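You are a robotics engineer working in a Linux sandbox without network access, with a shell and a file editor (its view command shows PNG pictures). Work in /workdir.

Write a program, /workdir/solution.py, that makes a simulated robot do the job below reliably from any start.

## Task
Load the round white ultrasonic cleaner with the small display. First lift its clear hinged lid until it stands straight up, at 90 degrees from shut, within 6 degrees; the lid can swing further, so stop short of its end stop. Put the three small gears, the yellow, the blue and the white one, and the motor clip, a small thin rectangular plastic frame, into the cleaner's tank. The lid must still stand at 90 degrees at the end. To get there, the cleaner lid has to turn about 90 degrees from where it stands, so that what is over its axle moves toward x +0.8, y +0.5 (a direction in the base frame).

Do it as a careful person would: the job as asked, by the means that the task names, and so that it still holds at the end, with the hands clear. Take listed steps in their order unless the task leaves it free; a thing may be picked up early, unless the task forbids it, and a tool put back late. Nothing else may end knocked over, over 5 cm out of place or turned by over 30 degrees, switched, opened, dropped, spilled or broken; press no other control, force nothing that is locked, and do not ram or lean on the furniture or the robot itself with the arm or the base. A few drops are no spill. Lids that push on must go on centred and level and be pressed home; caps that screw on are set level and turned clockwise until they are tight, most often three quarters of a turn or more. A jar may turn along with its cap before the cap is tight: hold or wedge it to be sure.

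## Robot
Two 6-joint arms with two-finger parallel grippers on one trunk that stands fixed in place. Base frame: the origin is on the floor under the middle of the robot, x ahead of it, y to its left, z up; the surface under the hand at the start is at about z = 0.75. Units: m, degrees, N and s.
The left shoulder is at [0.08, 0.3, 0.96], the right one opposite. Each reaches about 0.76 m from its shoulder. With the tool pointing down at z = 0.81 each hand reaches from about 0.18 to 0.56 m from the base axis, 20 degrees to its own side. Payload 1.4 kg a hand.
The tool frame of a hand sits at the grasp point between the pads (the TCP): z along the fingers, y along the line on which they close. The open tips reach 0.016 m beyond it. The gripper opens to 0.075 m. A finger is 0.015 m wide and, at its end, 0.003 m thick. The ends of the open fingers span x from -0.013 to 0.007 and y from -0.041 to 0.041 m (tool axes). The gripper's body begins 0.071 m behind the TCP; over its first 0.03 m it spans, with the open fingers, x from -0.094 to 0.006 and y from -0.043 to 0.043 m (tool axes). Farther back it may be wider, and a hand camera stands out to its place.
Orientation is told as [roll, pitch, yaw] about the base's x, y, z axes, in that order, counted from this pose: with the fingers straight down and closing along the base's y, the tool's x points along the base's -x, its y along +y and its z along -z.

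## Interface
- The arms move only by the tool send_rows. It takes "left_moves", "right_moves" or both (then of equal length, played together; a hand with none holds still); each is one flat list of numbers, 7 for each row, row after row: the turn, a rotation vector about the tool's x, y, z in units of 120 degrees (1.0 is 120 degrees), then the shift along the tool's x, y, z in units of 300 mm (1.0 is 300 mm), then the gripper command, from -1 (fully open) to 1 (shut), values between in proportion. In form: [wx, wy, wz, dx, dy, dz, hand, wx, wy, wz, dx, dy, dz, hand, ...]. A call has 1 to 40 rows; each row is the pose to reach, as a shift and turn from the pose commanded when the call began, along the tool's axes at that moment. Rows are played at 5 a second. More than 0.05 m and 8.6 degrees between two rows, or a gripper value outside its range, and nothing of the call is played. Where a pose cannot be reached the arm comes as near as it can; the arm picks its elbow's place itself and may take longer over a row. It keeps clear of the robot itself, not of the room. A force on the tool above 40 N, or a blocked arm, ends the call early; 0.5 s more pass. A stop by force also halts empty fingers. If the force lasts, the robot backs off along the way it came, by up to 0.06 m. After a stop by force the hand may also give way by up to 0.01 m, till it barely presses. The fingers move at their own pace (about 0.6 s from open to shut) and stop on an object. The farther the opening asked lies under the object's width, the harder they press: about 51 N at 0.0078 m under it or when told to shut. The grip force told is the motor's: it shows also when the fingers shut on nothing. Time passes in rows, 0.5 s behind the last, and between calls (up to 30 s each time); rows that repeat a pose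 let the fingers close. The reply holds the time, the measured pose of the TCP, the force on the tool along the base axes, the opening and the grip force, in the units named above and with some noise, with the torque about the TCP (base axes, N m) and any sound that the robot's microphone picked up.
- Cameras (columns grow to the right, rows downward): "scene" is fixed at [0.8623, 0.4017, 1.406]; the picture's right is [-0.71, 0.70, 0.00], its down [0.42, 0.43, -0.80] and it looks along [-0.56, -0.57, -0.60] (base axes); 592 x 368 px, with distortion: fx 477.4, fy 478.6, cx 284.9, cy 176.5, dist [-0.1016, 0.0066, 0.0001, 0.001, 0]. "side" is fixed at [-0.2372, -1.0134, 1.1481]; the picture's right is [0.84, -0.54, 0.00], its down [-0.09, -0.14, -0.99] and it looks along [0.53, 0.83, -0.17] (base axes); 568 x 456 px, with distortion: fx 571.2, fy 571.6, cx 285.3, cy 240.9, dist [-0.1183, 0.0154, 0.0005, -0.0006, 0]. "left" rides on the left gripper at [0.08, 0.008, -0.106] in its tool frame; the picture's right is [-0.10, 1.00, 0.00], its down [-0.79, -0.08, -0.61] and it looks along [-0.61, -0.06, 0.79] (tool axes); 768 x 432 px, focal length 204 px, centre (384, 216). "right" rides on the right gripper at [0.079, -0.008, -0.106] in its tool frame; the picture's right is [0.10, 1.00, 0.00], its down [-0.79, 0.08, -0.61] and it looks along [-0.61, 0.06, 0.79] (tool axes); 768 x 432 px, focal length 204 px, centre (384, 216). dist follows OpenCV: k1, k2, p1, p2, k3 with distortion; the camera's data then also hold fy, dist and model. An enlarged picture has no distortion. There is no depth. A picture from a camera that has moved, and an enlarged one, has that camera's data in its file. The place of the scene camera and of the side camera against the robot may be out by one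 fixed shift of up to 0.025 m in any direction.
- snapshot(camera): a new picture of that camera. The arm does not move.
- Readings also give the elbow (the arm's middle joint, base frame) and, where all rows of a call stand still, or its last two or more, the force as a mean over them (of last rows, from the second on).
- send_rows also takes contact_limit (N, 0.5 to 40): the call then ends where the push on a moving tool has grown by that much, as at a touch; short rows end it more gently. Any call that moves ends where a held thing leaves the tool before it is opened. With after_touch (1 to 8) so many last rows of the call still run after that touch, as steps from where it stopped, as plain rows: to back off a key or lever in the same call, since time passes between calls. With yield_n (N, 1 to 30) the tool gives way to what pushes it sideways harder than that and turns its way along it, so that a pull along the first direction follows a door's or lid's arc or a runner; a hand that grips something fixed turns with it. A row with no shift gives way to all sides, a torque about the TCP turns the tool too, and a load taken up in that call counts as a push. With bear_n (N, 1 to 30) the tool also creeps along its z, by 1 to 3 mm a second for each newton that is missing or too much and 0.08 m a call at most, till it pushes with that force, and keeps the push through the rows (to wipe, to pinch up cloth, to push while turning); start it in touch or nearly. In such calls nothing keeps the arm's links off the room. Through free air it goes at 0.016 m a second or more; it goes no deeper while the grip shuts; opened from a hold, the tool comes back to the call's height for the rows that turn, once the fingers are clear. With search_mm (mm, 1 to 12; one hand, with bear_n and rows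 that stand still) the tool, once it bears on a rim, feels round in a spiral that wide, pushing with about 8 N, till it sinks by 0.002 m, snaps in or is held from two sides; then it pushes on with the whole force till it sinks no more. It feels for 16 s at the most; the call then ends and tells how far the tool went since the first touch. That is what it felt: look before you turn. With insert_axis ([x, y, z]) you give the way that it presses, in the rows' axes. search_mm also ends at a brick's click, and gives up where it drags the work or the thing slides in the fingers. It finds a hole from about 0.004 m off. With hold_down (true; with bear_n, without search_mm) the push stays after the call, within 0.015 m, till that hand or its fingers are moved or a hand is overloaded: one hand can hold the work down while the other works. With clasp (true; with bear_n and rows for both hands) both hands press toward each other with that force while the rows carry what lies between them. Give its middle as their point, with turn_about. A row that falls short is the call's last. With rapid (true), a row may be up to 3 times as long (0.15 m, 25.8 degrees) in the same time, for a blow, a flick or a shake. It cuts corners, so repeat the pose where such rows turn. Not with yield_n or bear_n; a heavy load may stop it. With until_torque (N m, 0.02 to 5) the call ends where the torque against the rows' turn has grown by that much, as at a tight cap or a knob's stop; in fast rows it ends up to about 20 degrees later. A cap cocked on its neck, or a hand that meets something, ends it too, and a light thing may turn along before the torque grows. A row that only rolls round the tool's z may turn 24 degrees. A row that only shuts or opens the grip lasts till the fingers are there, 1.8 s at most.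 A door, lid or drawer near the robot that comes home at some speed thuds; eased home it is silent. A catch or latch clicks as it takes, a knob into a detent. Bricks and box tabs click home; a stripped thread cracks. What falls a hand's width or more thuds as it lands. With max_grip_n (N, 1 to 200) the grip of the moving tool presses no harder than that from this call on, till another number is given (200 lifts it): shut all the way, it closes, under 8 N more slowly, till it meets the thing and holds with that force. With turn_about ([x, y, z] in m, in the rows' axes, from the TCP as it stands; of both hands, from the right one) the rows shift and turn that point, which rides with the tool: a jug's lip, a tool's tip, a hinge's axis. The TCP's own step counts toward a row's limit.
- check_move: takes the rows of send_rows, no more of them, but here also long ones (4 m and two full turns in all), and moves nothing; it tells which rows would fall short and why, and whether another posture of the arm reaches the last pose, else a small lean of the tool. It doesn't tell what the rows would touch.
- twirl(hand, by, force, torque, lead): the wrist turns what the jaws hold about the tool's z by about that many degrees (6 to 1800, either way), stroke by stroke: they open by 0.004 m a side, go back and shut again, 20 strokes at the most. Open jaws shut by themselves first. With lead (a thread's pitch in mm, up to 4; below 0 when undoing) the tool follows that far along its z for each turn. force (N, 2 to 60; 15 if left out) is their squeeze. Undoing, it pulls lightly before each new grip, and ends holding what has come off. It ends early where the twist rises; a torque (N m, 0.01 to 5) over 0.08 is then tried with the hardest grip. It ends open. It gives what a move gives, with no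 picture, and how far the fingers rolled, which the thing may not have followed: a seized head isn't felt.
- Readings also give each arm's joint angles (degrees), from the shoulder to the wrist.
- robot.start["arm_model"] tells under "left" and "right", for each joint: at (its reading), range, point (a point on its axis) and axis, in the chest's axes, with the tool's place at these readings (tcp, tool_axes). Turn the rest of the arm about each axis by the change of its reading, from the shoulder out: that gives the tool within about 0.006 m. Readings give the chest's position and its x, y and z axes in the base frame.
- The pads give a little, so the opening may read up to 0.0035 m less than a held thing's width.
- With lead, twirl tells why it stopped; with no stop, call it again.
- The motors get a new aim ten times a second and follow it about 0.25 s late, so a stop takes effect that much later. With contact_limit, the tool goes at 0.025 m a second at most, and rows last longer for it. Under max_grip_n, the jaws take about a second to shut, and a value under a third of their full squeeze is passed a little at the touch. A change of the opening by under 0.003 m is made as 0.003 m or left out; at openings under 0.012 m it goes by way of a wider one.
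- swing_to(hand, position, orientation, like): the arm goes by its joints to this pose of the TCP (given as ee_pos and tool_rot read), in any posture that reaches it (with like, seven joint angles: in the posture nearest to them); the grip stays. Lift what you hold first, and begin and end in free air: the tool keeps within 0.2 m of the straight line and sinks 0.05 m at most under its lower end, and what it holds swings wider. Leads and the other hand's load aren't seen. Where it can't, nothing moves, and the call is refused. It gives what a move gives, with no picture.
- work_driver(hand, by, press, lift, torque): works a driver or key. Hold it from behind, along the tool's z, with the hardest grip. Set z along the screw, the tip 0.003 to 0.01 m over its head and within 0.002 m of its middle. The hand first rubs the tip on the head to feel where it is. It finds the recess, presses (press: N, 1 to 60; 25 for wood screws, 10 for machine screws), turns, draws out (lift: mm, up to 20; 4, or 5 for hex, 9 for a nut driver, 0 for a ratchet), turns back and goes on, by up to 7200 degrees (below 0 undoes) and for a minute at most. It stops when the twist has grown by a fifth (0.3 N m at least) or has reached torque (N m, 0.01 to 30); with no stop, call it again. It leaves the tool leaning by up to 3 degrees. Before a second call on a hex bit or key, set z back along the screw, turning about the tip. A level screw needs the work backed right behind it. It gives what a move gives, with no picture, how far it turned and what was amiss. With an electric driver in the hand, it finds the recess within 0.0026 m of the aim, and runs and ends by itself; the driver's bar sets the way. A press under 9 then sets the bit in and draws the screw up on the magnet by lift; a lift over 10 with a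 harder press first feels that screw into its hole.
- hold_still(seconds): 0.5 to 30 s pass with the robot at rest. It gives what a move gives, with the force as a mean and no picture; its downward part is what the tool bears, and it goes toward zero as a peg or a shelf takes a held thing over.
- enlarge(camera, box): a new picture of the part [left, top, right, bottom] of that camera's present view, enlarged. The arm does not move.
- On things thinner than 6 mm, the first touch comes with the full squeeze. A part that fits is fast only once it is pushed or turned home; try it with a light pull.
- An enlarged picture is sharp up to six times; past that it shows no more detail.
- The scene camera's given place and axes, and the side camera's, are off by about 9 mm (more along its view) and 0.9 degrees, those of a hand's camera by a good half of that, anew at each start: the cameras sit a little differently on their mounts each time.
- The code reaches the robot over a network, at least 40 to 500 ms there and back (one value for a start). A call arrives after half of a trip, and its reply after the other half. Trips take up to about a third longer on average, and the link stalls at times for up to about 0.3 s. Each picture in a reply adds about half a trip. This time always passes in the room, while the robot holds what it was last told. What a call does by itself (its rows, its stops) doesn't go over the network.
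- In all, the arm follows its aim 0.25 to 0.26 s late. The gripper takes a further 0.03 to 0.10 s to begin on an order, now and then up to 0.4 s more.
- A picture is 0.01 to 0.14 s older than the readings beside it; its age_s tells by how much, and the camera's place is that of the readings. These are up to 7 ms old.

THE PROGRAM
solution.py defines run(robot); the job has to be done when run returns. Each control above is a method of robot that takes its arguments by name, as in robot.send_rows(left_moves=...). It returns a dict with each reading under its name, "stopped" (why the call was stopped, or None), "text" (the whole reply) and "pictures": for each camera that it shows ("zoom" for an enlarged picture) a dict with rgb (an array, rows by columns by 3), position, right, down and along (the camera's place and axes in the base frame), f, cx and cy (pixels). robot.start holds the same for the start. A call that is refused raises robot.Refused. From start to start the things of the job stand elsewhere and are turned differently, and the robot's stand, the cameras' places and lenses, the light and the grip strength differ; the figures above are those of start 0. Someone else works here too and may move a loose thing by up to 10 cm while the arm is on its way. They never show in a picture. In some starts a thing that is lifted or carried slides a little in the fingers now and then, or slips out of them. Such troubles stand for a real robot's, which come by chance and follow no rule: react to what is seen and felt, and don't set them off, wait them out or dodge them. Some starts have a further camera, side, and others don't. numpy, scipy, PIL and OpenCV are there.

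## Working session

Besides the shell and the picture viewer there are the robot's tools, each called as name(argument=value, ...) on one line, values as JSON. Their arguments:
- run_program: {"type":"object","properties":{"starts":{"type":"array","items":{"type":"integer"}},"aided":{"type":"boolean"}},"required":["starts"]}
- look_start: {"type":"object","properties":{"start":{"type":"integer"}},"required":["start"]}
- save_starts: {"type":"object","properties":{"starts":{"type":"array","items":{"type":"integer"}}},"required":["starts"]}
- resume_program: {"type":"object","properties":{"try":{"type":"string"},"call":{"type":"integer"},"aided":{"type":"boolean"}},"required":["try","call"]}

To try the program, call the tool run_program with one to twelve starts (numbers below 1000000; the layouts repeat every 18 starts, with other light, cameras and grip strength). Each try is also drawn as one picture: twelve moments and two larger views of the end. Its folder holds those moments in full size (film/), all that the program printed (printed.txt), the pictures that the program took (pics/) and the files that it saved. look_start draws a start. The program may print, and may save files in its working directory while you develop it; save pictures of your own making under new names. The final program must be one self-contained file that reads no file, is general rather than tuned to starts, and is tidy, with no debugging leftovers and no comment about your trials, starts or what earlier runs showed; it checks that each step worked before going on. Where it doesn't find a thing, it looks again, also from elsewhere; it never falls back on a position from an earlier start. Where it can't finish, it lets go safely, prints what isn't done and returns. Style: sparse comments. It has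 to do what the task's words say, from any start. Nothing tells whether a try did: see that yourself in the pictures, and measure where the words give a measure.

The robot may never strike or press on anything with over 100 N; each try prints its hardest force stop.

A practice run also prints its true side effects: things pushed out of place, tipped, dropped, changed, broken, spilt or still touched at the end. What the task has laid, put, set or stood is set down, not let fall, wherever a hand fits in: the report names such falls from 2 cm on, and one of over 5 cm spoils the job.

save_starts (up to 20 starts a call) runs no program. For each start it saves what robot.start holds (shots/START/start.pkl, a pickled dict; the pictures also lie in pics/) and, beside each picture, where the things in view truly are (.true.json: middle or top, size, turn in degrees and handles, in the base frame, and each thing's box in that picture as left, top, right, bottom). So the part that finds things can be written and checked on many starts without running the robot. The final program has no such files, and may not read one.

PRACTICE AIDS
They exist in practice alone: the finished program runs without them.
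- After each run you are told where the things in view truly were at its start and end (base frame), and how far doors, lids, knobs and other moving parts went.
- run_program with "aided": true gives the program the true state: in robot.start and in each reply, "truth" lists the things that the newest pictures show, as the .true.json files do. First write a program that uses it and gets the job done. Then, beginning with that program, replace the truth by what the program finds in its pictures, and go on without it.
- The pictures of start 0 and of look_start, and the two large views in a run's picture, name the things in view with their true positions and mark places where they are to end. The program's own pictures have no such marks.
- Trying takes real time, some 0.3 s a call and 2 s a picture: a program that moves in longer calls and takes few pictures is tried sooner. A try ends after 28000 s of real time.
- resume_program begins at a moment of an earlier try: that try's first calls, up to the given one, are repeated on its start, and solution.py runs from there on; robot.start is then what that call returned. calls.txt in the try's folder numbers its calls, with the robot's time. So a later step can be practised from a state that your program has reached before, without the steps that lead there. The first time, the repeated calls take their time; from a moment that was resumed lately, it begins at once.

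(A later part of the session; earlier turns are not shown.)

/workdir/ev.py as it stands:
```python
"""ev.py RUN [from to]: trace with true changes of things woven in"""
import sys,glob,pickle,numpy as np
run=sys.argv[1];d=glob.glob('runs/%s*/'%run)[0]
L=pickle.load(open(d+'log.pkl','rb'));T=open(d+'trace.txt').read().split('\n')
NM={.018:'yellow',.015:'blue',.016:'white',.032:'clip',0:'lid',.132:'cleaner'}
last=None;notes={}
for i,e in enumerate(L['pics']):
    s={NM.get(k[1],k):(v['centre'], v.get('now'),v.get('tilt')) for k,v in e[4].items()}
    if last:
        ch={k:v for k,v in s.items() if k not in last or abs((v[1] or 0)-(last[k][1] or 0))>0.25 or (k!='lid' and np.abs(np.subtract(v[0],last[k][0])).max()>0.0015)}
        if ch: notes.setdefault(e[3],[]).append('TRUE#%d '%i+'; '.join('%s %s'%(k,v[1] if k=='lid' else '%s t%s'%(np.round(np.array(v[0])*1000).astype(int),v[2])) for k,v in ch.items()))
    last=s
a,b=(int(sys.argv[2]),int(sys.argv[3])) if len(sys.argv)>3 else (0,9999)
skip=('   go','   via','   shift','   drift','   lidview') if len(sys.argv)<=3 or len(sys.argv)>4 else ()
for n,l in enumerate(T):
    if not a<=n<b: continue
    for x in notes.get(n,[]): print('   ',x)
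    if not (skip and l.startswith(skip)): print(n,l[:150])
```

run_program(starts=[54,56,57,61,68,71], aided=true)

```text
start 54: the program ran to its end; ended at 565 s after 230 calls; force stops 0; side effects: spur gear was dropped, not set down; spur gear was dropped, not set down; spur gear was dropped, not set down; motor clip was dropped, not set down; spur gear was let fall 8 cm into its place; spur gear was let fall 8 cm into its place; picture: runs/017_start54/film.png
truly, at the start (base frame, m): cleaner lid middle [0.499, 0.027, 0.845], turned to -0.0 degrees (shut 0.0, open 105.0); spur gear middle [0.462, -0.197, 0.753], turned -39.0 degrees; ultrasonic cleaner middle [0.486, 0.019, 0.796], turned -57.0 degrees; spur gear middle [0.513, -0.211, 0.753], turned 167.0 degrees; spur gear middle [0.603, -0.221, 0.753], turned 25.0 degrees; motor clip middle [0.301, -0.156, 0.753], turned -137.0 degrees; sponge middle [0.407, -0.315, 0.762]; running chassis front left wheel middle [0.515, -0.327, 0.79], turned to 0.0 degrees (shut 0.0, open 360.0); car power switch middle [0.538, -0.35, 0.8], slid to 0.0 (shut 0.0, open 0.008); running chassis middle [0.562, -0.357, 0.791], turned 25.0 degrees; running chassis front right wheel middle [0.569, -0.302, 0.79], turned to 0.0 degrees (shut 0.0, open 360.0); running chassis pinion gear middle [0.565, -0.39, 0.79], turned to 0.0 degrees (shut 0.0, open 360.0); running chassis drive gear middle [0.573, -0.377, 0.791], turned to 0.0 degrees (shut 0.0, open 360.0); pit stand middle [0.562, -0.357, 0.765], turned 25.0 degrees; running chassis rear left wheel middle [0.555, -0.412, 0.79], turned to 0.0 degrees (shut 0.0, open 360.0); running chassis rear right wheel middle [0.609, -0.387, 0.79], turned to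 0.0 degrees (shut 0.0, open 360.0)
truly, at the end (base frame, m): cleaner lid middle [0.554, 0.062, 0.915], turned to 88.3 degrees (shut 0.0, open 105.0); spur gear middle [0.504, 0.005, 0.789], turned 41.0 degrees; ultrasonic cleaner middle [0.486, 0.02, 0.795], turned -58.0 degrees; spur gear middle [0.5, 0.036, 0.79], turned -83.0 degrees; spur gear middle [0.475, 0.026, 0.788], turned -76.0 degrees; motor clip middle [0.526, 0.039, 0.791], turned -143.0 degrees; sponge middle [0.407, -0.315, 0.762]; running chassis front left wheel middle [0.515, -0.327, 0.79], turned to 0.0 degrees (shut 0.0, open 360.0); car power switch middle [0.538, -0.35, 0.8], slid to 0.0 (shut 0.0, open 0.008); running chassis middle [0.562, -0.357, 0.791], turned 25.0 degrees; running chassis front right wheel middle [0.569, -0.302, 0.79], turned to 0.0 degrees (shut 0.0, open 360.0); running chassis pinion gear middle [0.565, -0.39, 0.79], turned to 0.0 degrees (shut 0.0, open 360.0); running chassis drive gear middle [0.573, -0.377, 0.791], turned to 0.0 degrees (shut 0.0, open 360.0); pit stand middle [0.562, -0.357, 0.765], turned 25.0 degrees; running chassis rear left wheel middle [0.555, -0.412, 0.79], turned to 0.0 degrees (shut 0.0, open 360.0); running chassis rear right wheel middle [0.609, -0.387, 0.79], turned to 0.0 degrees (shut 0.0, open 360.0)
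truly, parts that move: cleaner lid turns from 0 (shut) to 105 (open) degrees: -0 at the start, -0 to 89.3 on the way, 88.3 at the end; running chassis front left wheel turns from 0 (shut) to 360 (open) degrees: 0 at the start, 0 to 0 on the way, 0 at the end; car power switch slides from 0 (shut) to 8 (open) mm: 0 at the start, 0 to 0 on the way, 0 at the end; running chassis front right wheel turns from 0 (shut) to 360 (open) degrees: 0 at the start, 0 to 0 on the way, 0 at the end; running chassis pinion gear turns from 0 (shut) to 360 (open) degrees: 0 at the start, 0 to 0 on the way, 0 at the end; running chassis drive gear turns from 0 (shut) to 360 (open) degrees: 0 at the start, 0 to 0 on the way, 0 at the end; running chassis rear left wheel turns from 0 (shut) to 360 (open) degrees: 0 at the start, 0 to 0 on the way, 0 at the end; running chassis rear right wheel turns from 0 (shut) to 360 (open) degrees: 0 at the start, 0 to 0 on the way, 0 at the end
clock 565 cpu 175 pics 67 mb 1086 ['KIN right 89.7', 'LID 89.0 true 89.3', 'practice drop _set_down<load<fetch', 'practice drop _set_down<load<fetch', 'practice drop _set_down<load<fetch', 'practice drop _set_down<load<fetch', 'LID 87.5 true 88.3']

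start 56: the program ran to its end; ended at 1226 s after 417 calls; force stops 0; side effects: spur gear was dropped, not set down; spur gear was dropped, not set down; motor clip was dropped, not set down; spur gear was let fall 6 cm into its place; spur gear was let fall 6 cm into its place; motor clip was let fall 6 cm into its place; picture: runs/017_start56/film.png
truly, at the start (base frame, m): cleaner lid middle [0.482, 0.053, 0.842], turned to -0.0 degrees (shut 0.0, open 105.0); spur gear middle [0.549, -0.083, 0.753], turned 107.0 degrees; ultrasonic cleaner middle [0.465, 0.054, 0.794], turned -93.0 degrees; spur gear middle [0.551, -0.254, 0.753], turned -43.0 degrees; spur gear middle [0.45, -0.127, 0.753], turned -55.0 degrees; motor clip middle [0.292, -0.169, 0.753], turned 18.0 degrees; running chassis front left wheel middle [0.48, -0.292, 0.79], turned to 0.0 degrees (shut 0.0, open 360.0); sponge middle [0.371, -0.279, 0.762]; car power switch middle [0.502, -0.314, 0.8], slid to 0.0 (shut 0.0, open 0.008); running chassis middle [0.527, -0.321, 0.791], turned 25.0 degrees; running chassis front right wheel middle [0.534, -0.267, 0.79], turned to 0.0 degrees (shut 0.0, open 360.0); running chassis pinion gear middle [0.53, -0.355, 0.79], turned to 0.0 degrees (shut 0.0, open 360.0); running chassis rear left wheel middle [0.52, -0.377, 0.79], turned to 0.0 degrees (shut 0.0, open 360.0); running chassis drive gear middle [0.537, -0.342, 0.791], turned to 0.0 degrees (shut 0.0, open 360.0); pit stand middle [0.527, -0.322, 0.765], turned 25.0 degrees; running chassis rear right wheel middle [0.574, -0.352, 0.79], turned to 0.0 degrees (shut 0.0, open 360.0)
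truly, at the end (base frame, m): cleaner lid middle [0.561, 0.047, 0.909], turned to 97.5 degrees (shut 0.0, open 105.0); spur gear middle [0.478, 0.045, 0.787], turned -26.0 degrees; ultrasonic cleaner middle [0.465, 0.054, 0.794], turned -94.0 degrees; spur gear middle [0.522, 0.049, 0.787], turned -44.0 degrees; spur gear middle [0.457, 0.043, 0.787], turned 161.0 degrees; motor clip middle [0.496, 0.056, 0.789], turned 5.0 degrees; sponge middle [0.371, -0.279, 0.762]; running chassis front left wheel middle [0.48, -0.292, 0.79], turned to 0.0 degrees (shut 0.0, open 360.0); car power switch middle [0.502, -0.314, 0.8], slid to 0.0 (shut 0.0, open 0.008); running chassis middle [0.527, -0.321, 0.791], turned 25.0 degrees; running chassis front right wheel middle [0.534, -0.267, 0.79], turned to 0.0 degrees (shut 0.0, open 360.0); running chassis pinion gear middle [0.53, -0.355, 0.79], turned to 0.0 degrees (shut 0.0, open 360.0); running chassis rear left wheel middle [0.52, -0.377, 0.79], turned to 0.0 degrees (shut 0.0, open 360.0); running chassis drive gear middle [0.537, -0.342, 0.791], turned to 0.0 degrees (shut 0.0, open 360.0); pit stand middle [0.527, -0.322, 0.765], turned 25.0 degrees; running chassis rear right wheel middle [0.574, -0.352, 0.79], turned to 0.0 degrees (shut 0.0, open 360.0)
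truly, parts that move: cleaner lid turns from 0 (shut) to 105 (open) degrees: -0 at the start, -0 to 97.5 on the way, 97.5 at the end; running chassis front left wheel turns from 0 (shut) to 360 (open) degrees: 0 at the start, 0 to 0 on the way, 0 at the end; car power switch slides from 0 (shut) to 8 (open) mm: 0 at the start, 0 to 0 on the way, 0 at the end; running chassis front right wheel turns from 0 (shut) to 360 (open) degrees: 0 at the start, 0 to 0 on the way, 0 at the end; running chassis pinion gear turns from 0 (shut) to 360 (open) degrees: 0 at the start, 0 to 0 on the way, 0 at the end; running chassis rear left wheel turns from 0 (shut) to 360 (open) degrees: 0 at the start, 0 to 0 on the way, 0 at the end; running chassis drive gear turns from 0 (shut) to 360 (open) degrees: 0 at the start, 0 to 0 on the way, 0 at the end; running chassis rear right wheel turns from 0 (shut) to 360 (open) degrees: 0 at the start, 0 to 0 on the way, 0 at the end
Not done: keeping the lid upright (the cleaner is not where it was)
clock 1226 cpu 480 pics 149 mb 1167 ['KIN right 90.6', 'LID 90.0 true 90.7', 'practice drop _set_down<load<fetch', 'practice drop _set_down<load<fetch', 'it has slipped into tank, and fingers ge', 'LID 89.5 true 90.7', 'white gear has been moved pick<load<fetc', 'practice drop _set_down<load<fetch', 'it has slipped into tank, and fingers ge', 'LID 89.5 true 90.8', 'arm did not follow send<follow<go', 'arm did not follow send<follow<go']

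start 57: the program ran to its end; ended at 642 s after 238 calls; force stops 0; side effects: spur gear was dropped, not set down; spur gear was dropped, not set down; spur gear was dropped, not set down; motor clip was dropped, not set down; spur gear was let fall 8 cm into its place; spur gear was let fall 7 cm into its place; picture: runs/017_start57/film.png
truly, at the start (base frame, m): cleaner lid middle [0.434, 0.023, 0.842], turned to -0.0 degrees (shut 0.0, open 105.0); spur gear middle [0.518, -0.144, 0.753], turned 162.0 degrees; ultrasonic cleaner middle [0.419, 0.013, 0.794], turned -57.0 degrees; spur gear middle [0.387, -0.168, 0.753], turned 176.0 degrees; spur gear middle [0.588, -0.27, 0.753], turned -27.0 degrees; motor clip middle [0.24, -0.205, 0.753], turned -30.0 degrees; running chassis front left wheel middle [0.445, -0.327, 0.79], turned to 0.0 degrees (shut 0.0, open 360.0); car power switch middle [0.467, -0.35, 0.8], slid to 0.0 (shut 0.0, open 0.008); sponge middle [0.336, -0.315, 0.762]; running chassis front right wheel middle [0.499, -0.302, 0.79], turned to 0.0 degrees (shut 0.0, open 360.0); running chassis middle [0.491, -0.357, 0.791], turned 25.0 degrees; running chassis drive gear middle [0.502, -0.377, 0.791], turned to 0.0 degrees (shut 0.0, open 360.0); running chassis pinion gear middle [0.495, -0.39, 0.79], turned to 0.0 degrees (shut 0.0, open 360.0); pit stand middle [0.491, -0.357, 0.765], turned 25.0 degrees; running chassis rear left wheel middle [0.484, -0.412, 0.79], turned to 0.0 degrees (shut 0.0, open 360.0); running chassis rear right wheel middle [0.538, -0.387, 0.79], turned to 0.0 degrees (shut 0.0, open 360.0)
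truly, at the end (base frame, m): cleaner lid middle [0.493, 0.061, 0.91], turned to 89.7 degrees (shut 0.0, open 105.0); spur gear middle [0.409, 0.028, 0.788], turned 120.0 degrees; ultrasonic cleaner middle [0.419, 0.013, 0.794], turned -57.0 degrees; spur gear middle [0.417, 0.042, 0.787], turned 130.0 degrees; spur gear middle [0.453, 0.032, 0.787], turned -121.0 degrees; motor clip middle [0.45, 0.027, 0.787], turned 35.0 degrees; running chassis front left wheel middle [0.445, -0.327, 0.79], turned to 0.0 degrees (shut 0.0, open 360.0); car power switch middle [0.467, -0.35, 0.8], slid to 0.0 (shut 0.0, open 0.008); sponge middle [0.336, -0.315, 0.762]; running chassis front right wheel middle [0.499, -0.302, 0.79], turned to 0.0 degrees (shut 0.0, open 360.0); running chassis middle [0.491, -0.357, 0.791], turned 25.0 degrees; running chassis drive gear middle [0.502, -0.377, 0.791], turned to 0.0 degrees (shut 0.0, open 360.0); running chassis pinion gear middle [0.495, -0.39, 0.79], turned to 0.0 degrees (shut 0.0, open 360.0); pit stand middle [0.491, -0.357, 0.765], turned 25.0 degrees; running chassis rear left wheel middle [0.484, -0.412, 0.79], turned to 0.0 degrees (shut 0.0, open 360.0); running chassis rear right wheel middle [0.538, -0.387, 0.79], turned to 0.0 degrees (shut 0.0, open 360.0)
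truly, parts that move: cleaner lid turns from 0 (shut) to 105 (open) degrees: -0 at the start, -0 to 89.7 on the way, 89.7 at the end; running chassis front left wheel turns from 0 (shut) to 360 (open) degrees: 0 at the start, 0 to 0 on the way, 0 at the end; car power switch slides from 0 (shut) to 8 (open) mm: 0 at the start, 0 to 0 on the way, 0 at the end; running chassis front right wheel turns from 0 (shut) to 360 (open) degrees: 0 at the start, 0 to 0 on the way, 0 at the end; running chassis drive gear turns from 0 (shut) to 360 (open) degrees: 0 at the start, 0 to 0 on the way, 0 at the end; running chassis pinion gear turns from 0 (shut) to 360 (open) degrees: 0 at the start, 0 to 0 on the way, 0 at the end; running chassis rear left wheel turns from 0 (shut) to 360 (open) degrees: 0 at the start, 0 to 0 on the way, 0 at the end; running chassis rear right wheel turns from 0 (shut) to 360 (open) degrees: 0 at the start, 0 to 0 on the way, 0 at the end
clock 641 cpu 185 pics 69 mb 1054 ['KIN right 90.2', 'LID 89.0 true 89.7', 'practice drop _set_down<load<fetch', ' row 6 (right hand): held thing left too', 'practice drop _set_down<load<fetch', 'practice drop _set_down<load<fetch', 'practice drop _set_down<load<fetch', 'LID 88.5 true 89.7']

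start 61: the program ran to its end; ended at 601 s after 234 calls; force stops 0; side effects: spur gear was dropped, not set down; spur gear was dropped, not set down; spur gear was dropped, not set down; motor clip was dropped, not set down; spur gear was let fall 8 cm into its place; spur gear was let fall 6 cm into its place; picture: runs/017_start61/film.png
truly, at the start (base frame, m): cleaner lid middle [0.488, 0.081, 0.842], turned to -0.0 degrees (shut 0.0, open 105.0); spur gear middle [0.511, -0.167, 0.753], turned -25.0 degrees; ultrasonic cleaner middle [0.475, 0.069, 0.794], turned -49.0 degrees; spur gear middle [0.577, -0.098, 0.753], turned 75.0 degrees; spur gear middle [0.68, -0.189, 0.753], turned -82.0 degrees; motor clip middle [0.3, -0.2, 0.753], turned 129.0 degrees; sponge middle [0.407, -0.244, 0.762]; running chassis front left wheel middle [0.515, -0.256, 0.79], turned to 0.0 degrees (shut 0.0, open 360.0); car power switch middle [0.538, -0.279, 0.8], slid to 0.0 (shut 0.0, open 0.008); running chassis middle [0.562, -0.286, 0.791], turned 25.0 degrees; running chassis rear left wheel middle [0.555, -0.342, 0.79], turned to 0.0 degrees (shut 0.0, open 360.0); running chassis pinion gear middle [0.565, -0.319, 0.79], turned to 0.0 degrees (shut 0.0, open 360.0); running chassis drive gear middle [0.573, -0.306, 0.791], turned to 0.0 degrees (shut 0.0, open 360.0); pit stand middle [0.562, -0.286, 0.765], turned 25.0 degrees; running chassis front right wheel middle [0.569, -0.231, 0.79], turned to 0.0 degrees (shut 0.0, open 360.0); running chassis rear right wheel middle [0.609, -0.316, 0.79], turned to 0.0 degrees (shut 0.0, open 360.0)
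truly, at the end (base frame, m): cleaner lid middle [0.541, 0.126, 0.91], turned to 89.7 degrees (shut 0.0, open 105.0); spur gear middle [0.528, 0.076, 0.787], turned 121.0 degrees; ultrasonic cleaner middle [0.475, 0.069, 0.794], turned -49.0 degrees; spur gear middle [0.489, 0.105, 0.787], turned 148.0 degrees; spur gear middle [0.503, 0.088, 0.787], turned -28.0 degrees; motor clip middle [0.517, 0.084, 0.789], turned 50.0 degrees; sponge middle [0.407, -0.244, 0.762]; running chassis front left wheel middle [0.515, -0.256, 0.79], turned to 0.0 degrees (shut 0.0, open 360.0); car power switch middle [0.538, -0.279, 0.8], slid to 0.0 (shut 0.0, open 0.008); running chassis middle [0.562, -0.286, 0.791], turned 25.0 degrees; running chassis rear left wheel middle [0.555, -0.342, 0.79], turned to 0.0 degrees (shut 0.0, open 360.0); running chassis pinion gear middle [0.565, -0.319, 0.79], turned to 0.0 degrees (shut 0.0, open 360.0); running chassis drive gear middle [0.573, -0.306, 0.791], turned to 0.0 degrees (shut 0.0, open 360.0); pit stand middle [0.562, -0.286, 0.765], turned 25.0 degrees; running chassis front right wheel middle [0.569, -0.231, 0.79], turned to 0.0 degrees (shut 0.0, open 360.0); running chassis rear right wheel middle [0.609, -0.316, 0.79], turned to 0.0 degrees (shut 0.0, open 360.0)
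truly, parts that move: cleaner lid turns from 0 (shut) to 105 (open) degrees: -0 at the start, -0 to 90.1 on the way, 89.7 at the end; running chassis front left wheel turns from 0 (shut) to 360 (open) degrees: 0 at the start, 0 to 0 on the way, 0 at the end; car power switch slides from 0 (shut) to 8 (open) mm: 0 at the start, 0 to 0 on the way, 0 at the end; running chassis rear left wheel turns from 0 (shut) to 360 (open) degrees: 0 at the start, 0 to 0 on the way, 0 at the end; running chassis pinion gear turns from 0 (shut) to 360 (open) degrees: 0 at the start, 0 to 0 on the way, 0 at the end; running chassis drive gear turns from 0 (shut) to 360 (open) degrees: 0 at the start, 0 to 0 on the way, 0 at the end; running chassis front right wheel turns from 0 (shut) to 360 (open) degrees: 0 at the start, 0 to 0 on the way, 0 at the end; running chassis rear right wheel turns from 0 (shut) to 360 (open) degrees: 0 at the start, 0 to 0 on the way, 0 at the end
clock 601 cpu 172 pics 69 mb 1067 ['KIN right 90.3', 'LID 89.0 true 90.1', 'practice drop _set_down<load<fetch', 'fingers missed blue gear pick<load<fetch', 'practice drop _set_down<load<fetch', 'practice drop _set_down<load<fetch', 'practice drop _set_down<load<fetch', 'LID 89.0 true 89.7']

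start 68: the program ran to its end; ended at 718 s after 281 calls; force stops 0; side effects: spur gear was dropped, not set down; spur gear was dropped, not set down; spur gear was dropped, not set down; motor clip was dropped, not set down; spur gear was let fall 6 cm into its place; spur gear was let fall 5 cm into its place; picture: runs/017_start68/film.png
truly, at the start (base frame, m): cleaner lid middle [0.512, -0.133, 0.842], turned to -0.0 degrees (shut 0.0, open 105.0); spur gear middle [0.462, -0.04, 0.753], turned 124.0 degrees; ultrasonic cleaner middle [0.53, -0.133, 0.794], turned 87.0 degrees; spur gear middle [0.594, 0.1, 0.753], turned -141.0 degrees; spur gear middle [0.523, 0.002, 0.753], turned -49.0 degrees; motor clip middle [0.662, -0.028, 0.753], turned 10.0 degrees; size one-point-seven hex bit middle [0.42, 0.345, 0.767], turned -157.0 degrees; size two hex bit middle [0.43, 0.349, 0.767], turned -157.0 degrees; size two-point-four hex bit middle [0.439, 0.353, 0.767], turned -157.0 degrees; size six star bit middle [0.408, 0.373, 0.767], turned -157.0 degrees; size two-point-eight hex bit middle [0.449, 0.357, 0.767], turned -157.0 degrees; size eight star bit middle [0.418, 0.377, 0.767], turned -157.0 degrees; size ten star bit middle [0.427, 0.381, 0.767], turned -157.0 degrees; size fifteen star bit middle [0.437, 0.385, 0.767], turned -157.0 degrees; size two flat bit middle [0.396, 0.401, 0.767], turned -157.0 degrees; size two-point-four flat bit middle [0.406, 0.405, 0.767], turned -157.0 degrees
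truly, at the end (base frame, m): cleaner lid middle [0.44, -0.129, 0.91], turned to 91.0 degrees (shut 0.0, open 105.0); spur gear middle [0.479, -0.112, 0.787], turned 110.0 degrees; ultrasonic cleaner middle [0.529, -0.133, 0.794], turned 87.0 degrees; spur gear middle [0.502, -0.128, 0.787], turned -60.0 degrees; spur gear middle [0.506, -0.157, 0.787], turned 14.0 degrees; motor clip middle [0.531, -0.143, 0.787], turned 2.0 degrees; size one-point-seven hex bit middle [0.42, 0.345, 0.767], turned -157.0 degrees; size two hex bit middle [0.43, 0.349, 0.767], turned -157.0 degrees; size two-point-four hex bit middle [0.439, 0.353, 0.767], turned -157.0 degrees; size six star bit middle [0.408, 0.373, 0.767], turned -157.0 degrees; size eight star bit middle [0.418, 0.377, 0.767], turned -157.0 degrees; size two-point-eight hex bit middle [0.449, 0.357, 0.767], turned -157.0 degrees; size ten star bit middle [0.427, 0.381, 0.767], turned -157.0 degrees; size fifteen star bit middle [0.437, 0.385, 0.767], turned -157.0 degrees; size two flat bit middle [0.396, 0.401, 0.767], turned -157.0 degrees; bit case lid middle [0.341, 0.371, 0.758], turned to 178.0 degrees (shut 0.0, open 178.0)
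truly, parts that move: cleaner lid turns from 0 (shut) to 105 (open) degrees: -0 at the start, -0 to 94.4 on the way, 91 at the end; cleaner start button slides from 0 (shut) to 2 (open) mm: -0 at the start, -0 to -0 on the way, -0 at the end; running chassis front right wheel turns from 0 (shut) to 360 (open) degrees: 0 at the start, 0 to 0 on the way, 0 at the end; running chassis left steering knuckle turns from -20 (shut) to 20 (open) degrees: -0 at the start, -0 to -0 on the way, -0 at the end; running chassis front left wheel turns from 0 (shut) to 360 (open) degrees: 0 at the start, 0 to 0 on the way, 0 at the end; running chassis drive gear turns from 0 (shut) to 360 (open) degrees: 0 at the start, 0 to 0 on the way, 0 at the end; bit case lid turns from 0 (shut) to 178 (open) degrees: 178 at the start, 178 to 178 on the way, 178 at the end; scale tare button slides from 0 (shut) to 2 (open) mm: -0 at the start, -0 to -0 on the way, -0 at the end
clock 718 cpu 244 pics 89 mb 1129 ['KIN right 89.9', 'LID 91.0 true 91.3', 'practice drop _set_down<load<fetch', 'arm did not follow send<follow<go', 'arm did not follow send<follow<go', 'LID 92.0 true 92.7', ' row 3 (right hand): held thing left too', 'practice drop _set_down<load<fetch', 'arm did not follow send<follow<travel', 'practice drop _set_down<load<fetch', 'arm did not follow send<follow<travel', 'practice drop _set_down<load<fetch']

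start 71: the program ran to its end; ended at 6140 s after 1163 calls; force stops 0; side effects: spur gear was dropped, not set down; spur gear was let fall 6 cm into its place; picture: runs/017_start71/film.png
truly, at the start (base frame, m): cleaner lid middle [0.456, -0.019, 0.842], turned to -0.0 degrees (shut 0.0, open 105.0); spur gear middle [0.652, -0.246, 0.753], turned -48.0 degrees; ultrasonic cleaner middle [0.444, -0.032, 0.794], turned -42.0 degrees; spur gear middle [0.57, -0.099, 0.753], turned -86.0 degrees; spur gear middle [0.525, -0.179, 0.753], turned -80.0 degrees; motor clip middle [0.392, -0.207, 0.753], turned 45.0 degrees; sponge middle [0.407, -0.315, 0.762]; running chassis front left wheel middle [0.515, -0.327, 0.79], turned to 0.0 degrees (shut 0.0, open 360.0); car power switch middle [0.538, -0.35, 0.8], slid to 0.0 (shut 0.0, open 0.008); running chassis middle [0.562, -0.357, 0.791], turned 25.0 degrees; running chassis front right wheel middle [0.569, -0.302, 0.79], turned to 0.0 degrees (shut 0.0, open 360.0); running chassis pinion gear middle [0.565, -0.39, 0.79], turned to 0.0 degrees (shut 0.0, open 360.0); running chassis drive gear middle [0.573, -0.377, 0.791], turned to 0.0 degrees (shut 0.0, open 360.0); pit stand middle [0.562, -0.357, 0.765], turned 25.0 degrees; running chassis rear left wheel middle [0.555, -0.412, 0.79], turned to 0.0 degrees (shut 0.0, open 360.0); cleaner start button middle [0.417, -0.097, 0.786], slid to -0.0 (shut 0.0, open 0.002)
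truly, at the end (base frame, m): cleaner lid middle [0.503, 0.033, 0.91], turned to 86.2 degrees (shut 0.0, open 105.0); spur gear middle [0.49, 0.01, 0.787], turned 68.0 degrees; ultrasonic cleaner middle [0.45, -0.031, 0.794], turned -39.0 degrees; spur gear middle [0.464, 0.01, 0.787], turned 115.0 degrees; spur gear middle [0.525, -0.179, 0.753], turned -80.0 degrees; motor clip middle [0.392, -0.207, 0.753], turned 45.0 degrees; sponge middle [0.407, -0.315, 0.762]; running chassis front left wheel middle [0.515, -0.327, 0.79], turned to 0.0 degrees (shut 0.0, open 360.0); car power switch middle [0.538, -0.35, 0.8], slid to 0.0 (shut 0.0, open 0.008); running chassis middle [0.562, -0.357, 0.791], turned 25.0 degrees; running chassis front right wheel middle [0.569, -0.302, 0.79], turned to 0.0 degrees (shut 0.0, open 360.0); running chassis pinion gear middle [0.565, -0.39, 0.79], turned to 0.0 degrees (shut 0.0, open 360.0); pit stand middle [0.562, -0.357, 0.765], turned 25.0 degrees; running chassis drive gear middle [0.573, -0.377, 0.791], turned to 0.0 degrees (shut 0.0, open 360.0); running chassis rear left wheel middle [0.555, -0.412, 0.79], turned to 0.0 degrees (shut 0.0, open 360.0); cleaner start button middle [0.427, -0.098, 0.786], slid to -0.0 (shut 0.0, open 0.002)
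truly, parts that move: cleaner lid turns from 0 (shut) to 105 (open) degrees: -0 at the start, -0 to 89.9 on the way, 86.2 at the end; running chassis front left wheel turns from 0 (shut) to 360 (open) degrees: 0 at the start, 0 to 0 on the way, 0 at the end; car power switch slides from 0 (shut) to 8 (open) mm: 0 at the start, 0 to 0 on the way, 0 at the end; running chassis front right wheel turns from 0 (shut) to 360 (open) degrees: 0 at the start, 0 to 0 on the way, 0 at the end; running chassis pinion gear turns from 0 (shut) to 360 (open) degrees: 0 at the start, 0 to 0 on the way, 0 at the end; running chassis drive gear turns from 0 (shut) to 360 (open) degrees: 0 at the start, 0 to 0 on the way, 0 at the end; running chassis rear left wheel turns from 0 (shut) to 360 (open) degrees: 0 at the start, 0 to 0 on the way, 0 at the end; cleaner start button slides from 0 (shut) to 2 (open) mm: -0 at the start, -0 to -0 on the way, -0 at the end
Not done: loading the blue gear (the cleaner is not where it was)
Not done: loading the white gear (the cleaner is not where it was)
Not done: loading the motor clip (the cleaner is not where it was)
Not done: keeping the lid upright (the cleaner is not where it was)
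clock 6140 cpu 4349 pics 583 mb 2753 ['KIN right 89.3', 'LID 89.0 true 89.9', 'practice drop _set_down<load<fetch', 'practice drop _set_down<load<fetch', ' row 4 (right hand): held thing left too', 'LID 86.5 true 86.2', 'cleaner is not where it was cleaner_shif', 'LID 86.5 true 86.2', 'cleaner is not where it was cleaner_shif', 'LID 86.0 true 86.2', 'cleaner is not where it was cleaner_shif', 'LID 85.5 true 86.2']
```

```bash
cd /workdir; for s in 54 57 61; do echo == $s; python3 ev.py 017_start$s 0 999 | grep -E "reseat|TROUBLE|tank#|TRUE|jaws" | grep -v "lid [0-9.]*$" | cut -c1-150 | sed 's/<fetch<attempt//' ; done | head -150
```

```text
== 54
10    jaws 0.0 -> 25.9 5.6 N
12    jaws 44.0 -> 43.9 0.0 N
25    jaws 0.0 -> 16.3 13.5 N
    TRUE#19 yellow [521  32 882] t23
31    jaws 30.3 -> 30.5 0.1 N
32 TROUBLE practice drop _set_down<load<fetch
33    jaws 0.0 -> 0.0 39.5 N
34    jaws 21.3 -> 21.1 0.0 N
    TRUE#20 yellow [505   5 789] t3
37   tank#21 let go [ 15.1  -2.7 112.2] new [10.4 22.1]
38   plan_reseating right cost 7.6 gap -3 open 23 y50 t28 l-11
39   plan_reseating left cost 1.1 gap 3 open 27 y-59 t36 l-1
46    go reseat miss [ 0.9 -0.3  0.1] F [0.8, 0.6, 1.0] w26.9 t202
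47    go close_in<reseat<fetch miss [ 0.1  0.1 -8.3] F [-2.6, 1.3, 5.2] w26.9 t204
48    jaws 0.0 -> 16.8 9.2 N
49    go reseat miss [1.3 0.1 2.9] F [-1.0, 1.2, -2.5] w16.8 t209
50    go reseat miss [ 1.1 -0.3 -0.8] F [-1.0, 0.0, 1.5] w16.8 t211
51    jaws 26.7 -> 26.6 0.1 N
52    go withdraw<reseat<fetch miss [ 1.4 -1.   3.9] F [-0.7, -0.2, -2.9] w26.6 t215
55   tank#32 let go [  2.8 -24.2   0. ] new [10.8 21.2]
63    jaws 0.0 -> 14.4 12.9 N
    TRUE#37 blue [512  39 881] t24
69    jaws 28.4 -> 28.3 0.0 N
70 TROUBLE practice drop _set_down<load<fetch
71    jaws 0.0 -> 0.0 20.3 N
72    jaws 19.4 -> 19.0 0.0 N
    TRUE#38 blue [501  36 790] t3
75   tank#39 let go [  6.4   3.8 112.2] new [-2.8 -6.8]
76   plan_reseating right cost 3.2 gap 0 open 26 y30 t42 l5
77   plan_reseating left cost 0.9 gap 9 open 23 y-56 t16 l5
81    go reseat miss [1.3 0.2 0.2] F [0.5, 0.2, 1.0] w23.8 t301
82    go close_in<reseat<fetch miss [ 2.  -0.3 -8.4] F [5.5, -3.4, 6.0] w23.8 t303
83    jaws 0.0 -> 14.4 12.2 N
84    go reseat miss [ 1.2 -0.8  4. ] F [1.8, -0.4, -2.1] w14.4 t308
85    go reseat miss [ 0.1  0.3 -1.2] F [5.2, -2.8, 2.2] w14.4 t310
86    jaws 23.2 -> 23.5 0.0 N
87    go withdraw<reseat<fetch miss [0.1 0.8 3. ] F [-5.8, 3.6, -1.7] w23.5 t315
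90   tank#42 let go [-1.2  7.2  0. ] new [-2.2 -7.8]
97    jaws 0.0 -> 15.4 13.4 N
    TRUE#47 white [515  29 874] t19
103    jaws 29.4 -> 29.3 0.1 N
104 TROUBLE practice drop _set_down<load<fetch
105    jaws 0.0 -> 0.0 2.4 N
106    jaws 20.4 -> 19.9 0.1 N
    TRUE#48 white [474  26 788] t3
109   tank#49 let go [  4.6  -0.8 104.2] new [ 25.8 -11.9]
110   plan_reseating right cost 7.2 gap -3 open 24 y26 t23 l7
111   plan_reseating left cost 4.4 gap -1 open 22 y-55 t15 l-6
115    go reseat miss [ 0.5 -0.2  0.3] F [0.0, 1.0, 1.4] w23.5 t400
116    go close_in<reseat<fetch miss [-2.2  1.5 -7.4] F [0.4, -0.2, 3.9] w23.3 t402
117    go close_in<reseat<fetch miss [-0.1  0.1  1.6] F [0.8, -0.3, -2.1] w23.5 t404
118    go close_in<reseat<fetch miss [-3.3  1.7 -7.5] F [1.2, -0.1, 3.7] w23.3 t406
119    jaws 0.0 -> 4.8 11.6 N
120    go reseat miss [0.  0.2 0.6] F [-6.3, 3.4, -0.5] w4.8 t412
121    go reseat miss [ 0.9 -0.3  0.3] F [-7.0, 3.6, 2.3] w4.8 t414
122    jaws 21.8 -> 21.8 0.1 N
123    go withdraw<reseat<fetch miss [ 1.2 -0.3  6.6] F [-2.8, 3.2, -1.7] w21.8 t418
127   tank#52 let go [-28.2  -3.5   0. ] new [ 25.3 -12.2]
135    jaws 0.0 -> 31.4 13.3 N
    TRUE#57 clip [524  31 883] t28
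140    jaws 45.4 -> 45.6 0.0 N
141 TROUBLE practice drop _set_down<load<fetch
142    jaws 0.0 -> 0.0 39.4 N
143    jaws 36.4 -> 36.0 0.1 N
    TRUE#58 clip [528  31 790] t3
146   tank#59 let go [ 14.3   1.5 113.4] new [-25.3  15.1]
147   plan_reseating right cost 4.4 gap 2 open 15 y34 t42 l-3
148   plan_reseating left cost 1.6 gap 3 open 15 y-53 t21 l11
152    go reseat miss [ 1.5 -0.8 -0.4] F [-1.2, 0.8, 1.1] w15.8 t512
153    go close_in<reseat<fetch miss [ 0.9 -0.6 -8.6] F [0.4, -1.2, 5.1] w15.8 t514
154    jaws 0.0 -> 4.8 12.6 N
155    go reseat miss [0.4 1.  0.7] F [-1.4, 2.0, -1.2] w4.8 t520
156    go reseat miss [ 1.5 -0.4 -0.8] F [-0.2, 0.4, 1.4] w4.8 t521
157    jaws 15.0 -> 14.6 0.1 N
158    go withdraw<reseat<fetch miss [0.8 0.1 4.4] F [0.0, -0.4, -2.0] w14.6 t526
    TRUE#61 lid 88.3; clip [526  39 791] t3
162   tank#64 let go [29.5  0.5  0. ] new [-26.    7.3]
== 57
11    jaws 0.0 -> 25.9 4.7 N
13    jaws 44.0 -> 43.7 0.0 N
25    jaws 0.0 -> 16.5 14.2 N
    TRUE#19 yellow [446  30 873] t21
31    jaws 30.5 -> 30.5 0.1 N
32 TROUBLE practice drop _set_down<load<fetch
33    jaws 0.0 -> 0.0 40.5 N
34    jaws 21.5 -> 21.9 0.0 N
    TRUE#20 yellow [445  31 787] t180
37   tank#21 let go [  3.8   5.9 105.3] new [-14.   -1.5]
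38   plan_reseating right cost 2.4 gap 2 open 27 y34 t43 l1
39   plan_reseating left cost 0.8 gap 5 open 27 y-58 t14 l9
45    go reseat miss [ 2.2 -1.4  2.8] F [-3.0, 2.4, 1.1] w27.0 t207
46    go close_in<reseat<fetch miss [ 1.8 -0.8 -8.5] F [0.1, 0.9, 6.5] w26.7 t209
47    jaws 0.0 -> 16.7 7.8 N
48    go reseat miss [ 0.5 -0.5  1.9] F [-0.1, 0.8, -2.3] w16.7 t215
49    go reseat miss [ 2.3 -1.1  1.9] F [-5.1, 5.1, 0.9] w16.7 t217
50    jaws 27.2 -> 26.7 0.0 N
51    go withdraw<reseat<fetch miss [ 0.2 -0.1  1.8] F [-1.6, 0.6, -1.6] w26.7 t222
    TRUE#30 yellow [443  33 787] t180
55   tank#31 let go [11.   8.8  0. ] new [-14.9  -4.5]
62    jaws 0.0 -> 14.3 13.6 N
67 TROUBLE  row 6 (right hand): held thing left tool; commanded pose is now measu play<play<send
68    jaws 0.0 -> 0.0 0.0 N
    TRUE#36 blue [ 401 -157  753] t0
75    jaws 0.0 -> 14.3 13.6 N
    TRUE#41 blue [446  53 877] t31
81    jaws 28.3 -> 28.4 0.1 N
82 TROUBLE practice drop _set_down<load<fetch
83    jaws 0.0 -> 0.0 21.9 N
84    jaws 19.3 -> 18.9 0.0 N
    TRUE#42 yellow [444  30 788] t146; blue [420  43 787] t0
87   tank#43 let go [ 10.7  20.7 107.8] new [  1.4 -26. ]
88   plan_reseating right cost 4.9 gap -2 open 25 y98 t40 l-2
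89   plan_reseating left cost 1.2 gap 3 open 21 y-59 t6 l-1
93    go reseat miss [ 3.3  2.5 -3. ] F [-0.8, -0.2, 1.9] w20.8 t352
94    go close_in<reseat<fetch miss [ 1.   3.1 -9.2] F [0.0, -0.1, 1.8] w20.8 t354
95    go close_in<reseat<fetch miss [1.9 3.4 1.1] F [0.0, -0.6, -2.4] w20.8 t356
96    go close_in<reseat<fetch miss [ 3.6  2.  -7.8] F [-3.5, 2.1, 4.1] w20.8 t358
97    jaws 0.0 -> 14.3 12.1 N
98    go reseat miss [ 0.8  0.1 -1.7] F [3.5, -1.9, -1.8] w14.3 t364
99    go reseat miss [ 1.5  0.1 -3.3] F [-0.2, 0.8, 1.1] w14.3 t366
100    jaws 20.9 -> 20.5 0.0 N
101    go withdraw<reseat<fetch miss [3.1 2.9 0.7] F [1.3, -0.7, -2.0] w20.5 t371
    TRUE#45 blue [417  42 787] t0
104   tank#46 let go [-15.   21.3   0. ] new [  4.9 -26.4]
112    jaws 0.0 -> 15.4 12.8 N
    TRUE#51 white [459  36 873] t22
118    jaws 29.4 -> 29.4 0.0 N
119 TROUBLE practice drop _set_down<load<fetch
120    jaws 0.0 -> 0.0 0.8 N
121    jaws 20.4 -> 20.0 0.1 N
    TRUE#52 yellow [423  26 788] t146; white [460  29 787] t180
124   tank#53 let go [ 17.4  10.6 105.5] new [-27.4   9.6]
125   plan_reseating right cost 2.7 gap 3 open 26 y29 t47 l-7
126   plan_reseating left cost 2.7 gap 3 open 24 y33 t44 l-6
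130    go reseat miss [ 4.2  1.9 -3.6] F [-2.3, 0.3, 1.5] w24.3 t465
131    go close_in<reseat<fetch miss [ 3.5  2.2 -9.1] F [-1.8, 0.4, 4.6] w24.6 t467
132    go close_in<reseat<fetch miss [ 3.7  3.7 -1.6] F [0.0, 0.2, -2.1] w24.3 t469
133    go close_in<reseat<fetch miss [ 4.8  2.8 -8.9] F [-3.6, 0.7, 5.2] w24.6 t471
134    go close_in<reseat<fetch miss [ 3.2  2.9 -0.2] F [0.3, -0.4, -2.5] w24.3 t473
135    go close_in<reseat<fetch miss [ 3.5  2.5 -8.7] F [-2.4, -0.8, 4.4] w24.6 t475
136    jaws 0.0 -> 15.1 11.5 N
137    go reseat miss [ 0.7 -0.2  0.9] F [1.2, -0.4, -2.4] w15.1 t481
138    go reseat miss [ 1.3 -0.8 -1.9] F [-1.0, 1.2, 0.6] w15.1 t483
139    jaws 24.0 -> 24.0 0.0 N
140    go withdraw<reseat<fetch miss [ 1.8  2.2 -2.2] F [-0.9, 1.9, -2.5] w24.0 t488
    TRUE#55 white [457  29 787] t180
144   tank#56 let go [28.2  6.5  0. ] new [-23.7   6. ]
151    jaws 0.0 -> 31.6 14.2 N
    TRUE#61 clip [449  28 878] t26
```

```bash
cd /workdir && python3 ev.py 017_start56 0 999 | grep -E "reseat|TROUBLE|tank#|TRUE|jaws|LAG|LID|fit|shift" | cut -c1-150 | sed 's/<fetch<attempt//' | head -130
```

```text
2  fit 41.011934682502364 [484.5  52.7 837.8] [ -0.3  -0.1 176.1]
3  fit 42.29571167621398 [484.6  52.7 838. ] [ -0.2   0.  176.4]
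4    shift <genexpr><fi [1.3 0.8 3.6]
7    shift cleaner_shif [0.8 0.5 0.6]
12    jaws 0.0 -> 25.8 5.2 N
14    jaws 44.0 -> 43.9 0.0 N
    TRUE#14 lid 90.7
17    shift measure_lid< [ 0.  -0.1 -0.4]
19 LID 90.0 true 90.7
27    jaws 0.0 -> 16.3 15.2 N
    TRUE#19 yellow [502  47 874] t17
31    shift cleaner_shif [0.2 0.  0.1]
33    jaws 30.3 -> 30.4 0.0 N
34 TROUBLE practice drop _set_down<load<fetch
35    jaws 0.0 -> 0.0 45.4 N
36    jaws 21.3 -> 21.1 0.2 N
    TRUE#20 yellow [505  44 787] t180
39   tank#21 let go [ 16.5  -4.5 109.2] new [-22.9   5.3]
40   plan_reseating right cost 2.5 gap 3 open 24 y-4 t42 l-3
41   plan_reseating left cost 2.0 gap 3 open 26 y-83 t32 l11
42    shift cleaner_shif [-0.2  0.2 -0.3]
44    go reseat miss [ 0.6 -0.8 -1.5] F [-1.6, -0.2, 1.9] w24.0 t163
45    go close_in<reseat<fetch miss [-0.6 -1.5 -6.4] F [-0.2, 1.8, 4.8] w24.0 t165
46    jaws 0.0 -> 2.6 13.4 N
47    go reseat miss [0.2 0.2 4.4] F [0.5, 0.2, -2.6] w2.6 t171
48    go reseat miss [2.  1.5 2.2] F [1.0, 2.2, 1.3] w2.6 t172
49    jaws 24.4 -> 24.5 0.1 N
50    go withdraw<reseat<fetch miss [ 1.1 -0.3  3. ] F [0.2, -0.1, -2.3] w24.5 t178
    TRUE#23 yellow [495  49 793] t90
53   tank#24 let go [22.5 -6.7  0. ] new [-14.3   1.5]
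61    jaws 0.0 -> 14.3 15.6 N
    TRUE#29 blue [500  35 876] t17
65    shift cleaner_shif [0.2 0.2 0.3]
67    jaws 28.3 -> 28.2 0.1 N
68 TROUBLE practice drop _set_down<load<fetch
69    jaws 0.0 -> 0.0 29.6 N
70    jaws 19.3 -> 19.0 0.1 N
    TRUE#30 blue [517  40 787] t0
73   tank#31 let go [ 11.7 -18.6 110.9] new [-35.   10.6]
74   plan_reseating right cost 2.5 gap 1 open 24 y-28 t55 l8
75   plan_reseating left cost 2.4 gap 2 open 25 y-12 t52 l-8
76    shift cleaner_shif [-0.4  0.5 -0.5]
78    go reseat miss [2.9 0.4 1.1] F [-3.3, -3.2, 1.7] w24.0 t256
79    go close_in<reseat<fetch miss [  2.2   2.2 -10.5] F [-3.7, -3.2, 4.8] w24.0 t258
80    go close_in<reseat<fetch miss [2.6 1.5 2.8] F [-2.0, -1.6, -2.1] w24.0 t260
81    go close_in<reseat<fetch miss [ 2.6  1.7 -9.4] F [-1.6, 2.0, 5.1] w24.0 t262
82    jaws 0.0 -> 0.0 0.1 N
83 TROUBLE it has slipped into tank, and fingers get no hold on it there reseat
84    jaws 23.7 -> 24.0 0.0 N
    TRUE#33 blue [518  43 787] t0
87    shift measure_lid< [-0.8  0.3  1.7]
89 LID 89.5 true 90.7
92   tank#35 let go [ 11.7 -18.6 110.9] new [-36.2   6.7]
93   plan_reseating right cost 2.6 gap 2 open 25 y-10 t52 l-2
94   plan_reseating left cost 2.7 gap 1 open 24 y-8 t53 l-3
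96    shift cleaner_shif [-0.6  0.1 -0.6]
98    go reseat miss [ 2.   0.  -0.7] F [-0.2, -0.6, 1.9] w24.0 t296
99    go close_in<reseat<fetch miss [ 0.1 -3.2 -7.6] F [-2.4, -0.8, 3.2] w24.0 t298
100    go close_in<reseat<fetch miss [ 2.3 -2.4  5.5] F [2.3, 5.1, -1.5] w24.0 t300
101    go close_in<reseat<fetch miss [ 0.6 -5.9 -7.7] F [-2.2, 0.0, 4.4] w24.0 t302
102    go close_in<reseat<fetch miss [ 3.6 -3.1  3.1] F [3.1, 4.5, -0.6] w24.0 t303
103    go close_in<reseat<fetch miss [ 1.6 -6.6 -7.4] F [-4.3, -2.2, 4.3] w24.0 t305
104    jaws 0.0 -> 14.3 12.6 N
105    go reseat miss [ 0.6 -0.7  2.2] F [-0.3, -0.9, -2.8] w14.3 t310
106    go reseat miss [ 0.5  0.4 -2.3] F [0.0, 0.3, 2.0] w14.3 t312
107    jaws 25.2 -> 25.3 0.0 N
108    go withdraw<reseat<fetch miss [ 1.3 -2.4  4.2] F [-1.1, -0.4, -2.5] w25.3 t317
111   tank#38 let go [35.8 -9.   0. ] new [-37.2   6.7]
    TRUE#41 white [ 408 -191  753] t0
116 TROUBLE white gear has been moved pick<load<fetch
126    jaws 0.0 -> 15.3 14.9 N
    TRUE#47 white [505  72 880] t28
130    shift cleaner_shif [-1.2  1.5  1.9]
132    jaws 29.3 -> 29.2 0.0 N
133 TROUBLE practice drop _set_down<load<fetch
134    jaws 0.0 -> 0.0 4.8 N
135    jaws 20.3 -> 20.1 0.1 N
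    TRUE#48 white [508  75 787] t0
138   tank#49 let go [ 17.4  11.3 111.1] new [-23.  -24.7]
139   plan_reseating right cost 2.1 gap 2 open 25 y60 t49 l-9
140   plan_reseating left cost 2.8 gap -0 open 26 y-110 t1 l9
141    shift cleaner_shif [-1.3  0.3 -0.1]
143    go reseat miss [2.5 0.3 0.7] F [-1.1, 0.4, 1.8] w25.0 t410
144    go close_in<reseat<fetch miss [ 1.3 -1.7 -6.9] F [-4.7, -3.3, 4.5] w24.8 t412
145    jaws 0.0 -> 0.0 8.3 N
146 TROUBLE it has slipped into tank, and fingers get no hold on it there reseat
147    jaws 25.5 -> 26.0 0.1 N
    TRUE#51 yellow [474  48 787] t0; white [456  43 787] t0
150    shift measure_lid< [-1.3  0.7  1.1]
152 LID 89.5 true 90.8
155   tank#53 let go [ 17.4  11.3 111.1] new [25.9 10.9]
156   plan_reseating right cost 7.4 gap -4 open 23 y13 t18 l-1
157   plan_reseating left cost 4.1 gap -1 open 24 y-87 t24 l-9
162    shift cleaner_shif [-0.3  0.1  0.3]
164    go reseat miss [-5.8  3.4 -9.8] F [-5.7, 3.8, 2.1] w23.1 t501
165   LAG 9 [ 0.3  3.6  1.7  3.3 -0.3  0. ] q [ 28.8  47.9  71.8  42.9  63.9 -53.7] clock: 503.7 | left_ee_pos: [0.4823, 0.0203, 0.8321] | left_tool_r
166    go close_in<reseat<fetch miss [-25.2  14.  -29.5] F [-3.6, 3.5, 5.3] w23.1 t504
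167   LAG 6 [ 0.   2.2  0.5  4.6 -0.3  0.1] q [ 28.6  46.8  72.5  45.1  63.7 -54.1] clock: 505.6 | left_ee_pos: [0.4743, 0.0263, 0.836] | left_tool_ro
168   LAG 8 [-0.   2.2  0.5  4.5 -0.3  0.1] q [ 28.6  46.8  72.5  45.1  63.7 -54.1] clock: 507.8 | left_ee_pos: [0.4741, 0.0262, 0.8359] | left_tool_r
169 TROUBLE arm did not follow send<follow<go
170   LAG 6 [ 0.1 -2.8  1.4 -5.5  0.3  0.3] q [ 28.8  48.   59.7  68.9  63.7 -54.1] clock: 509.7 | left_ee_pos: [0.4398, 0.0436, 0.8791] | left_tool_r
171   LAG 8 [ 0.1 -2.8  1.4 -5.5  0.4  0.3] q [ 28.8  48.   59.7  68.8  63.7 -54.1] clock: 512.0 | left_ee_pos: [0.44, 0.0435, 0.8792] | left_tool_rot
172 TROUBLE arm did not follow send<follow<go
    TRUE#63 lid 92.3
176    shift measure_lid< [-0.4  0.1 -0.3]
178 LID 91.5 true 92.3
181   tank#65 let go [ 17.4  11.3 111.1] new [26.8 11.2]
182   plan_reseating right cost 8.1 gap -4 open 23 y24 t15 l1
183   plan_reseating left cost 3.9 gap 1 open 22 y-83 t23 l-11
185    shift cleaner_shif [-0.1  0.1  0.3]
187    go reseat miss [ -9.2   3.8 -10.6] F [-1.2, 0.7, 3.6] w23.1 t554
188   LAG 9 [ 0.5  3.6  1.7  4.4 -0.3 -0.2] q [ 28.4  48.9  70.1  42.9  63.2 -50. ] clock: 556.3 | left_ee_pos: [0.4862, 0.0183, 0.8323] | left_tool_r
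189   LAG 8 [ 0.5  3.6  1.7  4.4 -0.3 -0.2] q [ 28.4  48.9  70.1  42.9  63.2 -50. ] clock: 558.5 | left_ee_pos: [0.4862, 0.0183, 0.8323] | left_tool_r
190 TROUBLE arm did not follow send<follow<go
191   LAG 7 [-0.3 -4.7  0.7 -5.6  0.1  0.3] q [ 28.7  50.9  58.6  70.1  63.2 -50.7] clock: 560.6 | left_ee_pos: [0.4329, 0.0448, 0.8632] | left_tool_r
192   LAG 8 [-0.3 -4.7  0.7 -5.6  0.1  0.3] q [ 28.7  50.9  58.6  70.1  63.2 -50.7] clock: 562.9 | left_ee_pos: [0.4329, 0.0447, 0.8632] | left_tool_r
193 TROUBLE arm did not follow send<follow<go
    TRUE#67 lid 94.4
196    shift measure_lid< [-2.  2.  1.]
198 LID 92.5 true 94.4
201   tank#69 let go [ 17.4  11.3 111.1] new [26.3 11.4]
202   plan_reseating right cost 8.0 gap -3 open 24 y30 t16 l4
203   plan_reseating left cost 3.8 gap 0 open 25 y2 t10 l-7
205    shift cleaner_shif [0.3 0.2 0.1]
207    go reseat miss [-1.   0.3 -1.3] F [0.1, 0.6, 1.9] w26.2 t602
208    go close_in<reseat<fetch miss [-2.4  2.2 -7.1] F [3.9, -1.9, 7.8] w26.2 t604
209    go close_in<reseat<fetch miss [1.  0.1 3.3] F [-0.3, 0.0, -1.1] w26.2 t606
210    go close_in<reseat<fetch miss [ 0.5  0.2 -7.1] F [-1.6, 0.7, 4.8] w26.2 t608
211    jaws 0.0 -> 4.8 14.2 N
212    go reseat miss [-0.1 -1.5  4.1] F [0.8, 0.0, -2.3] w4.8 t614
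```

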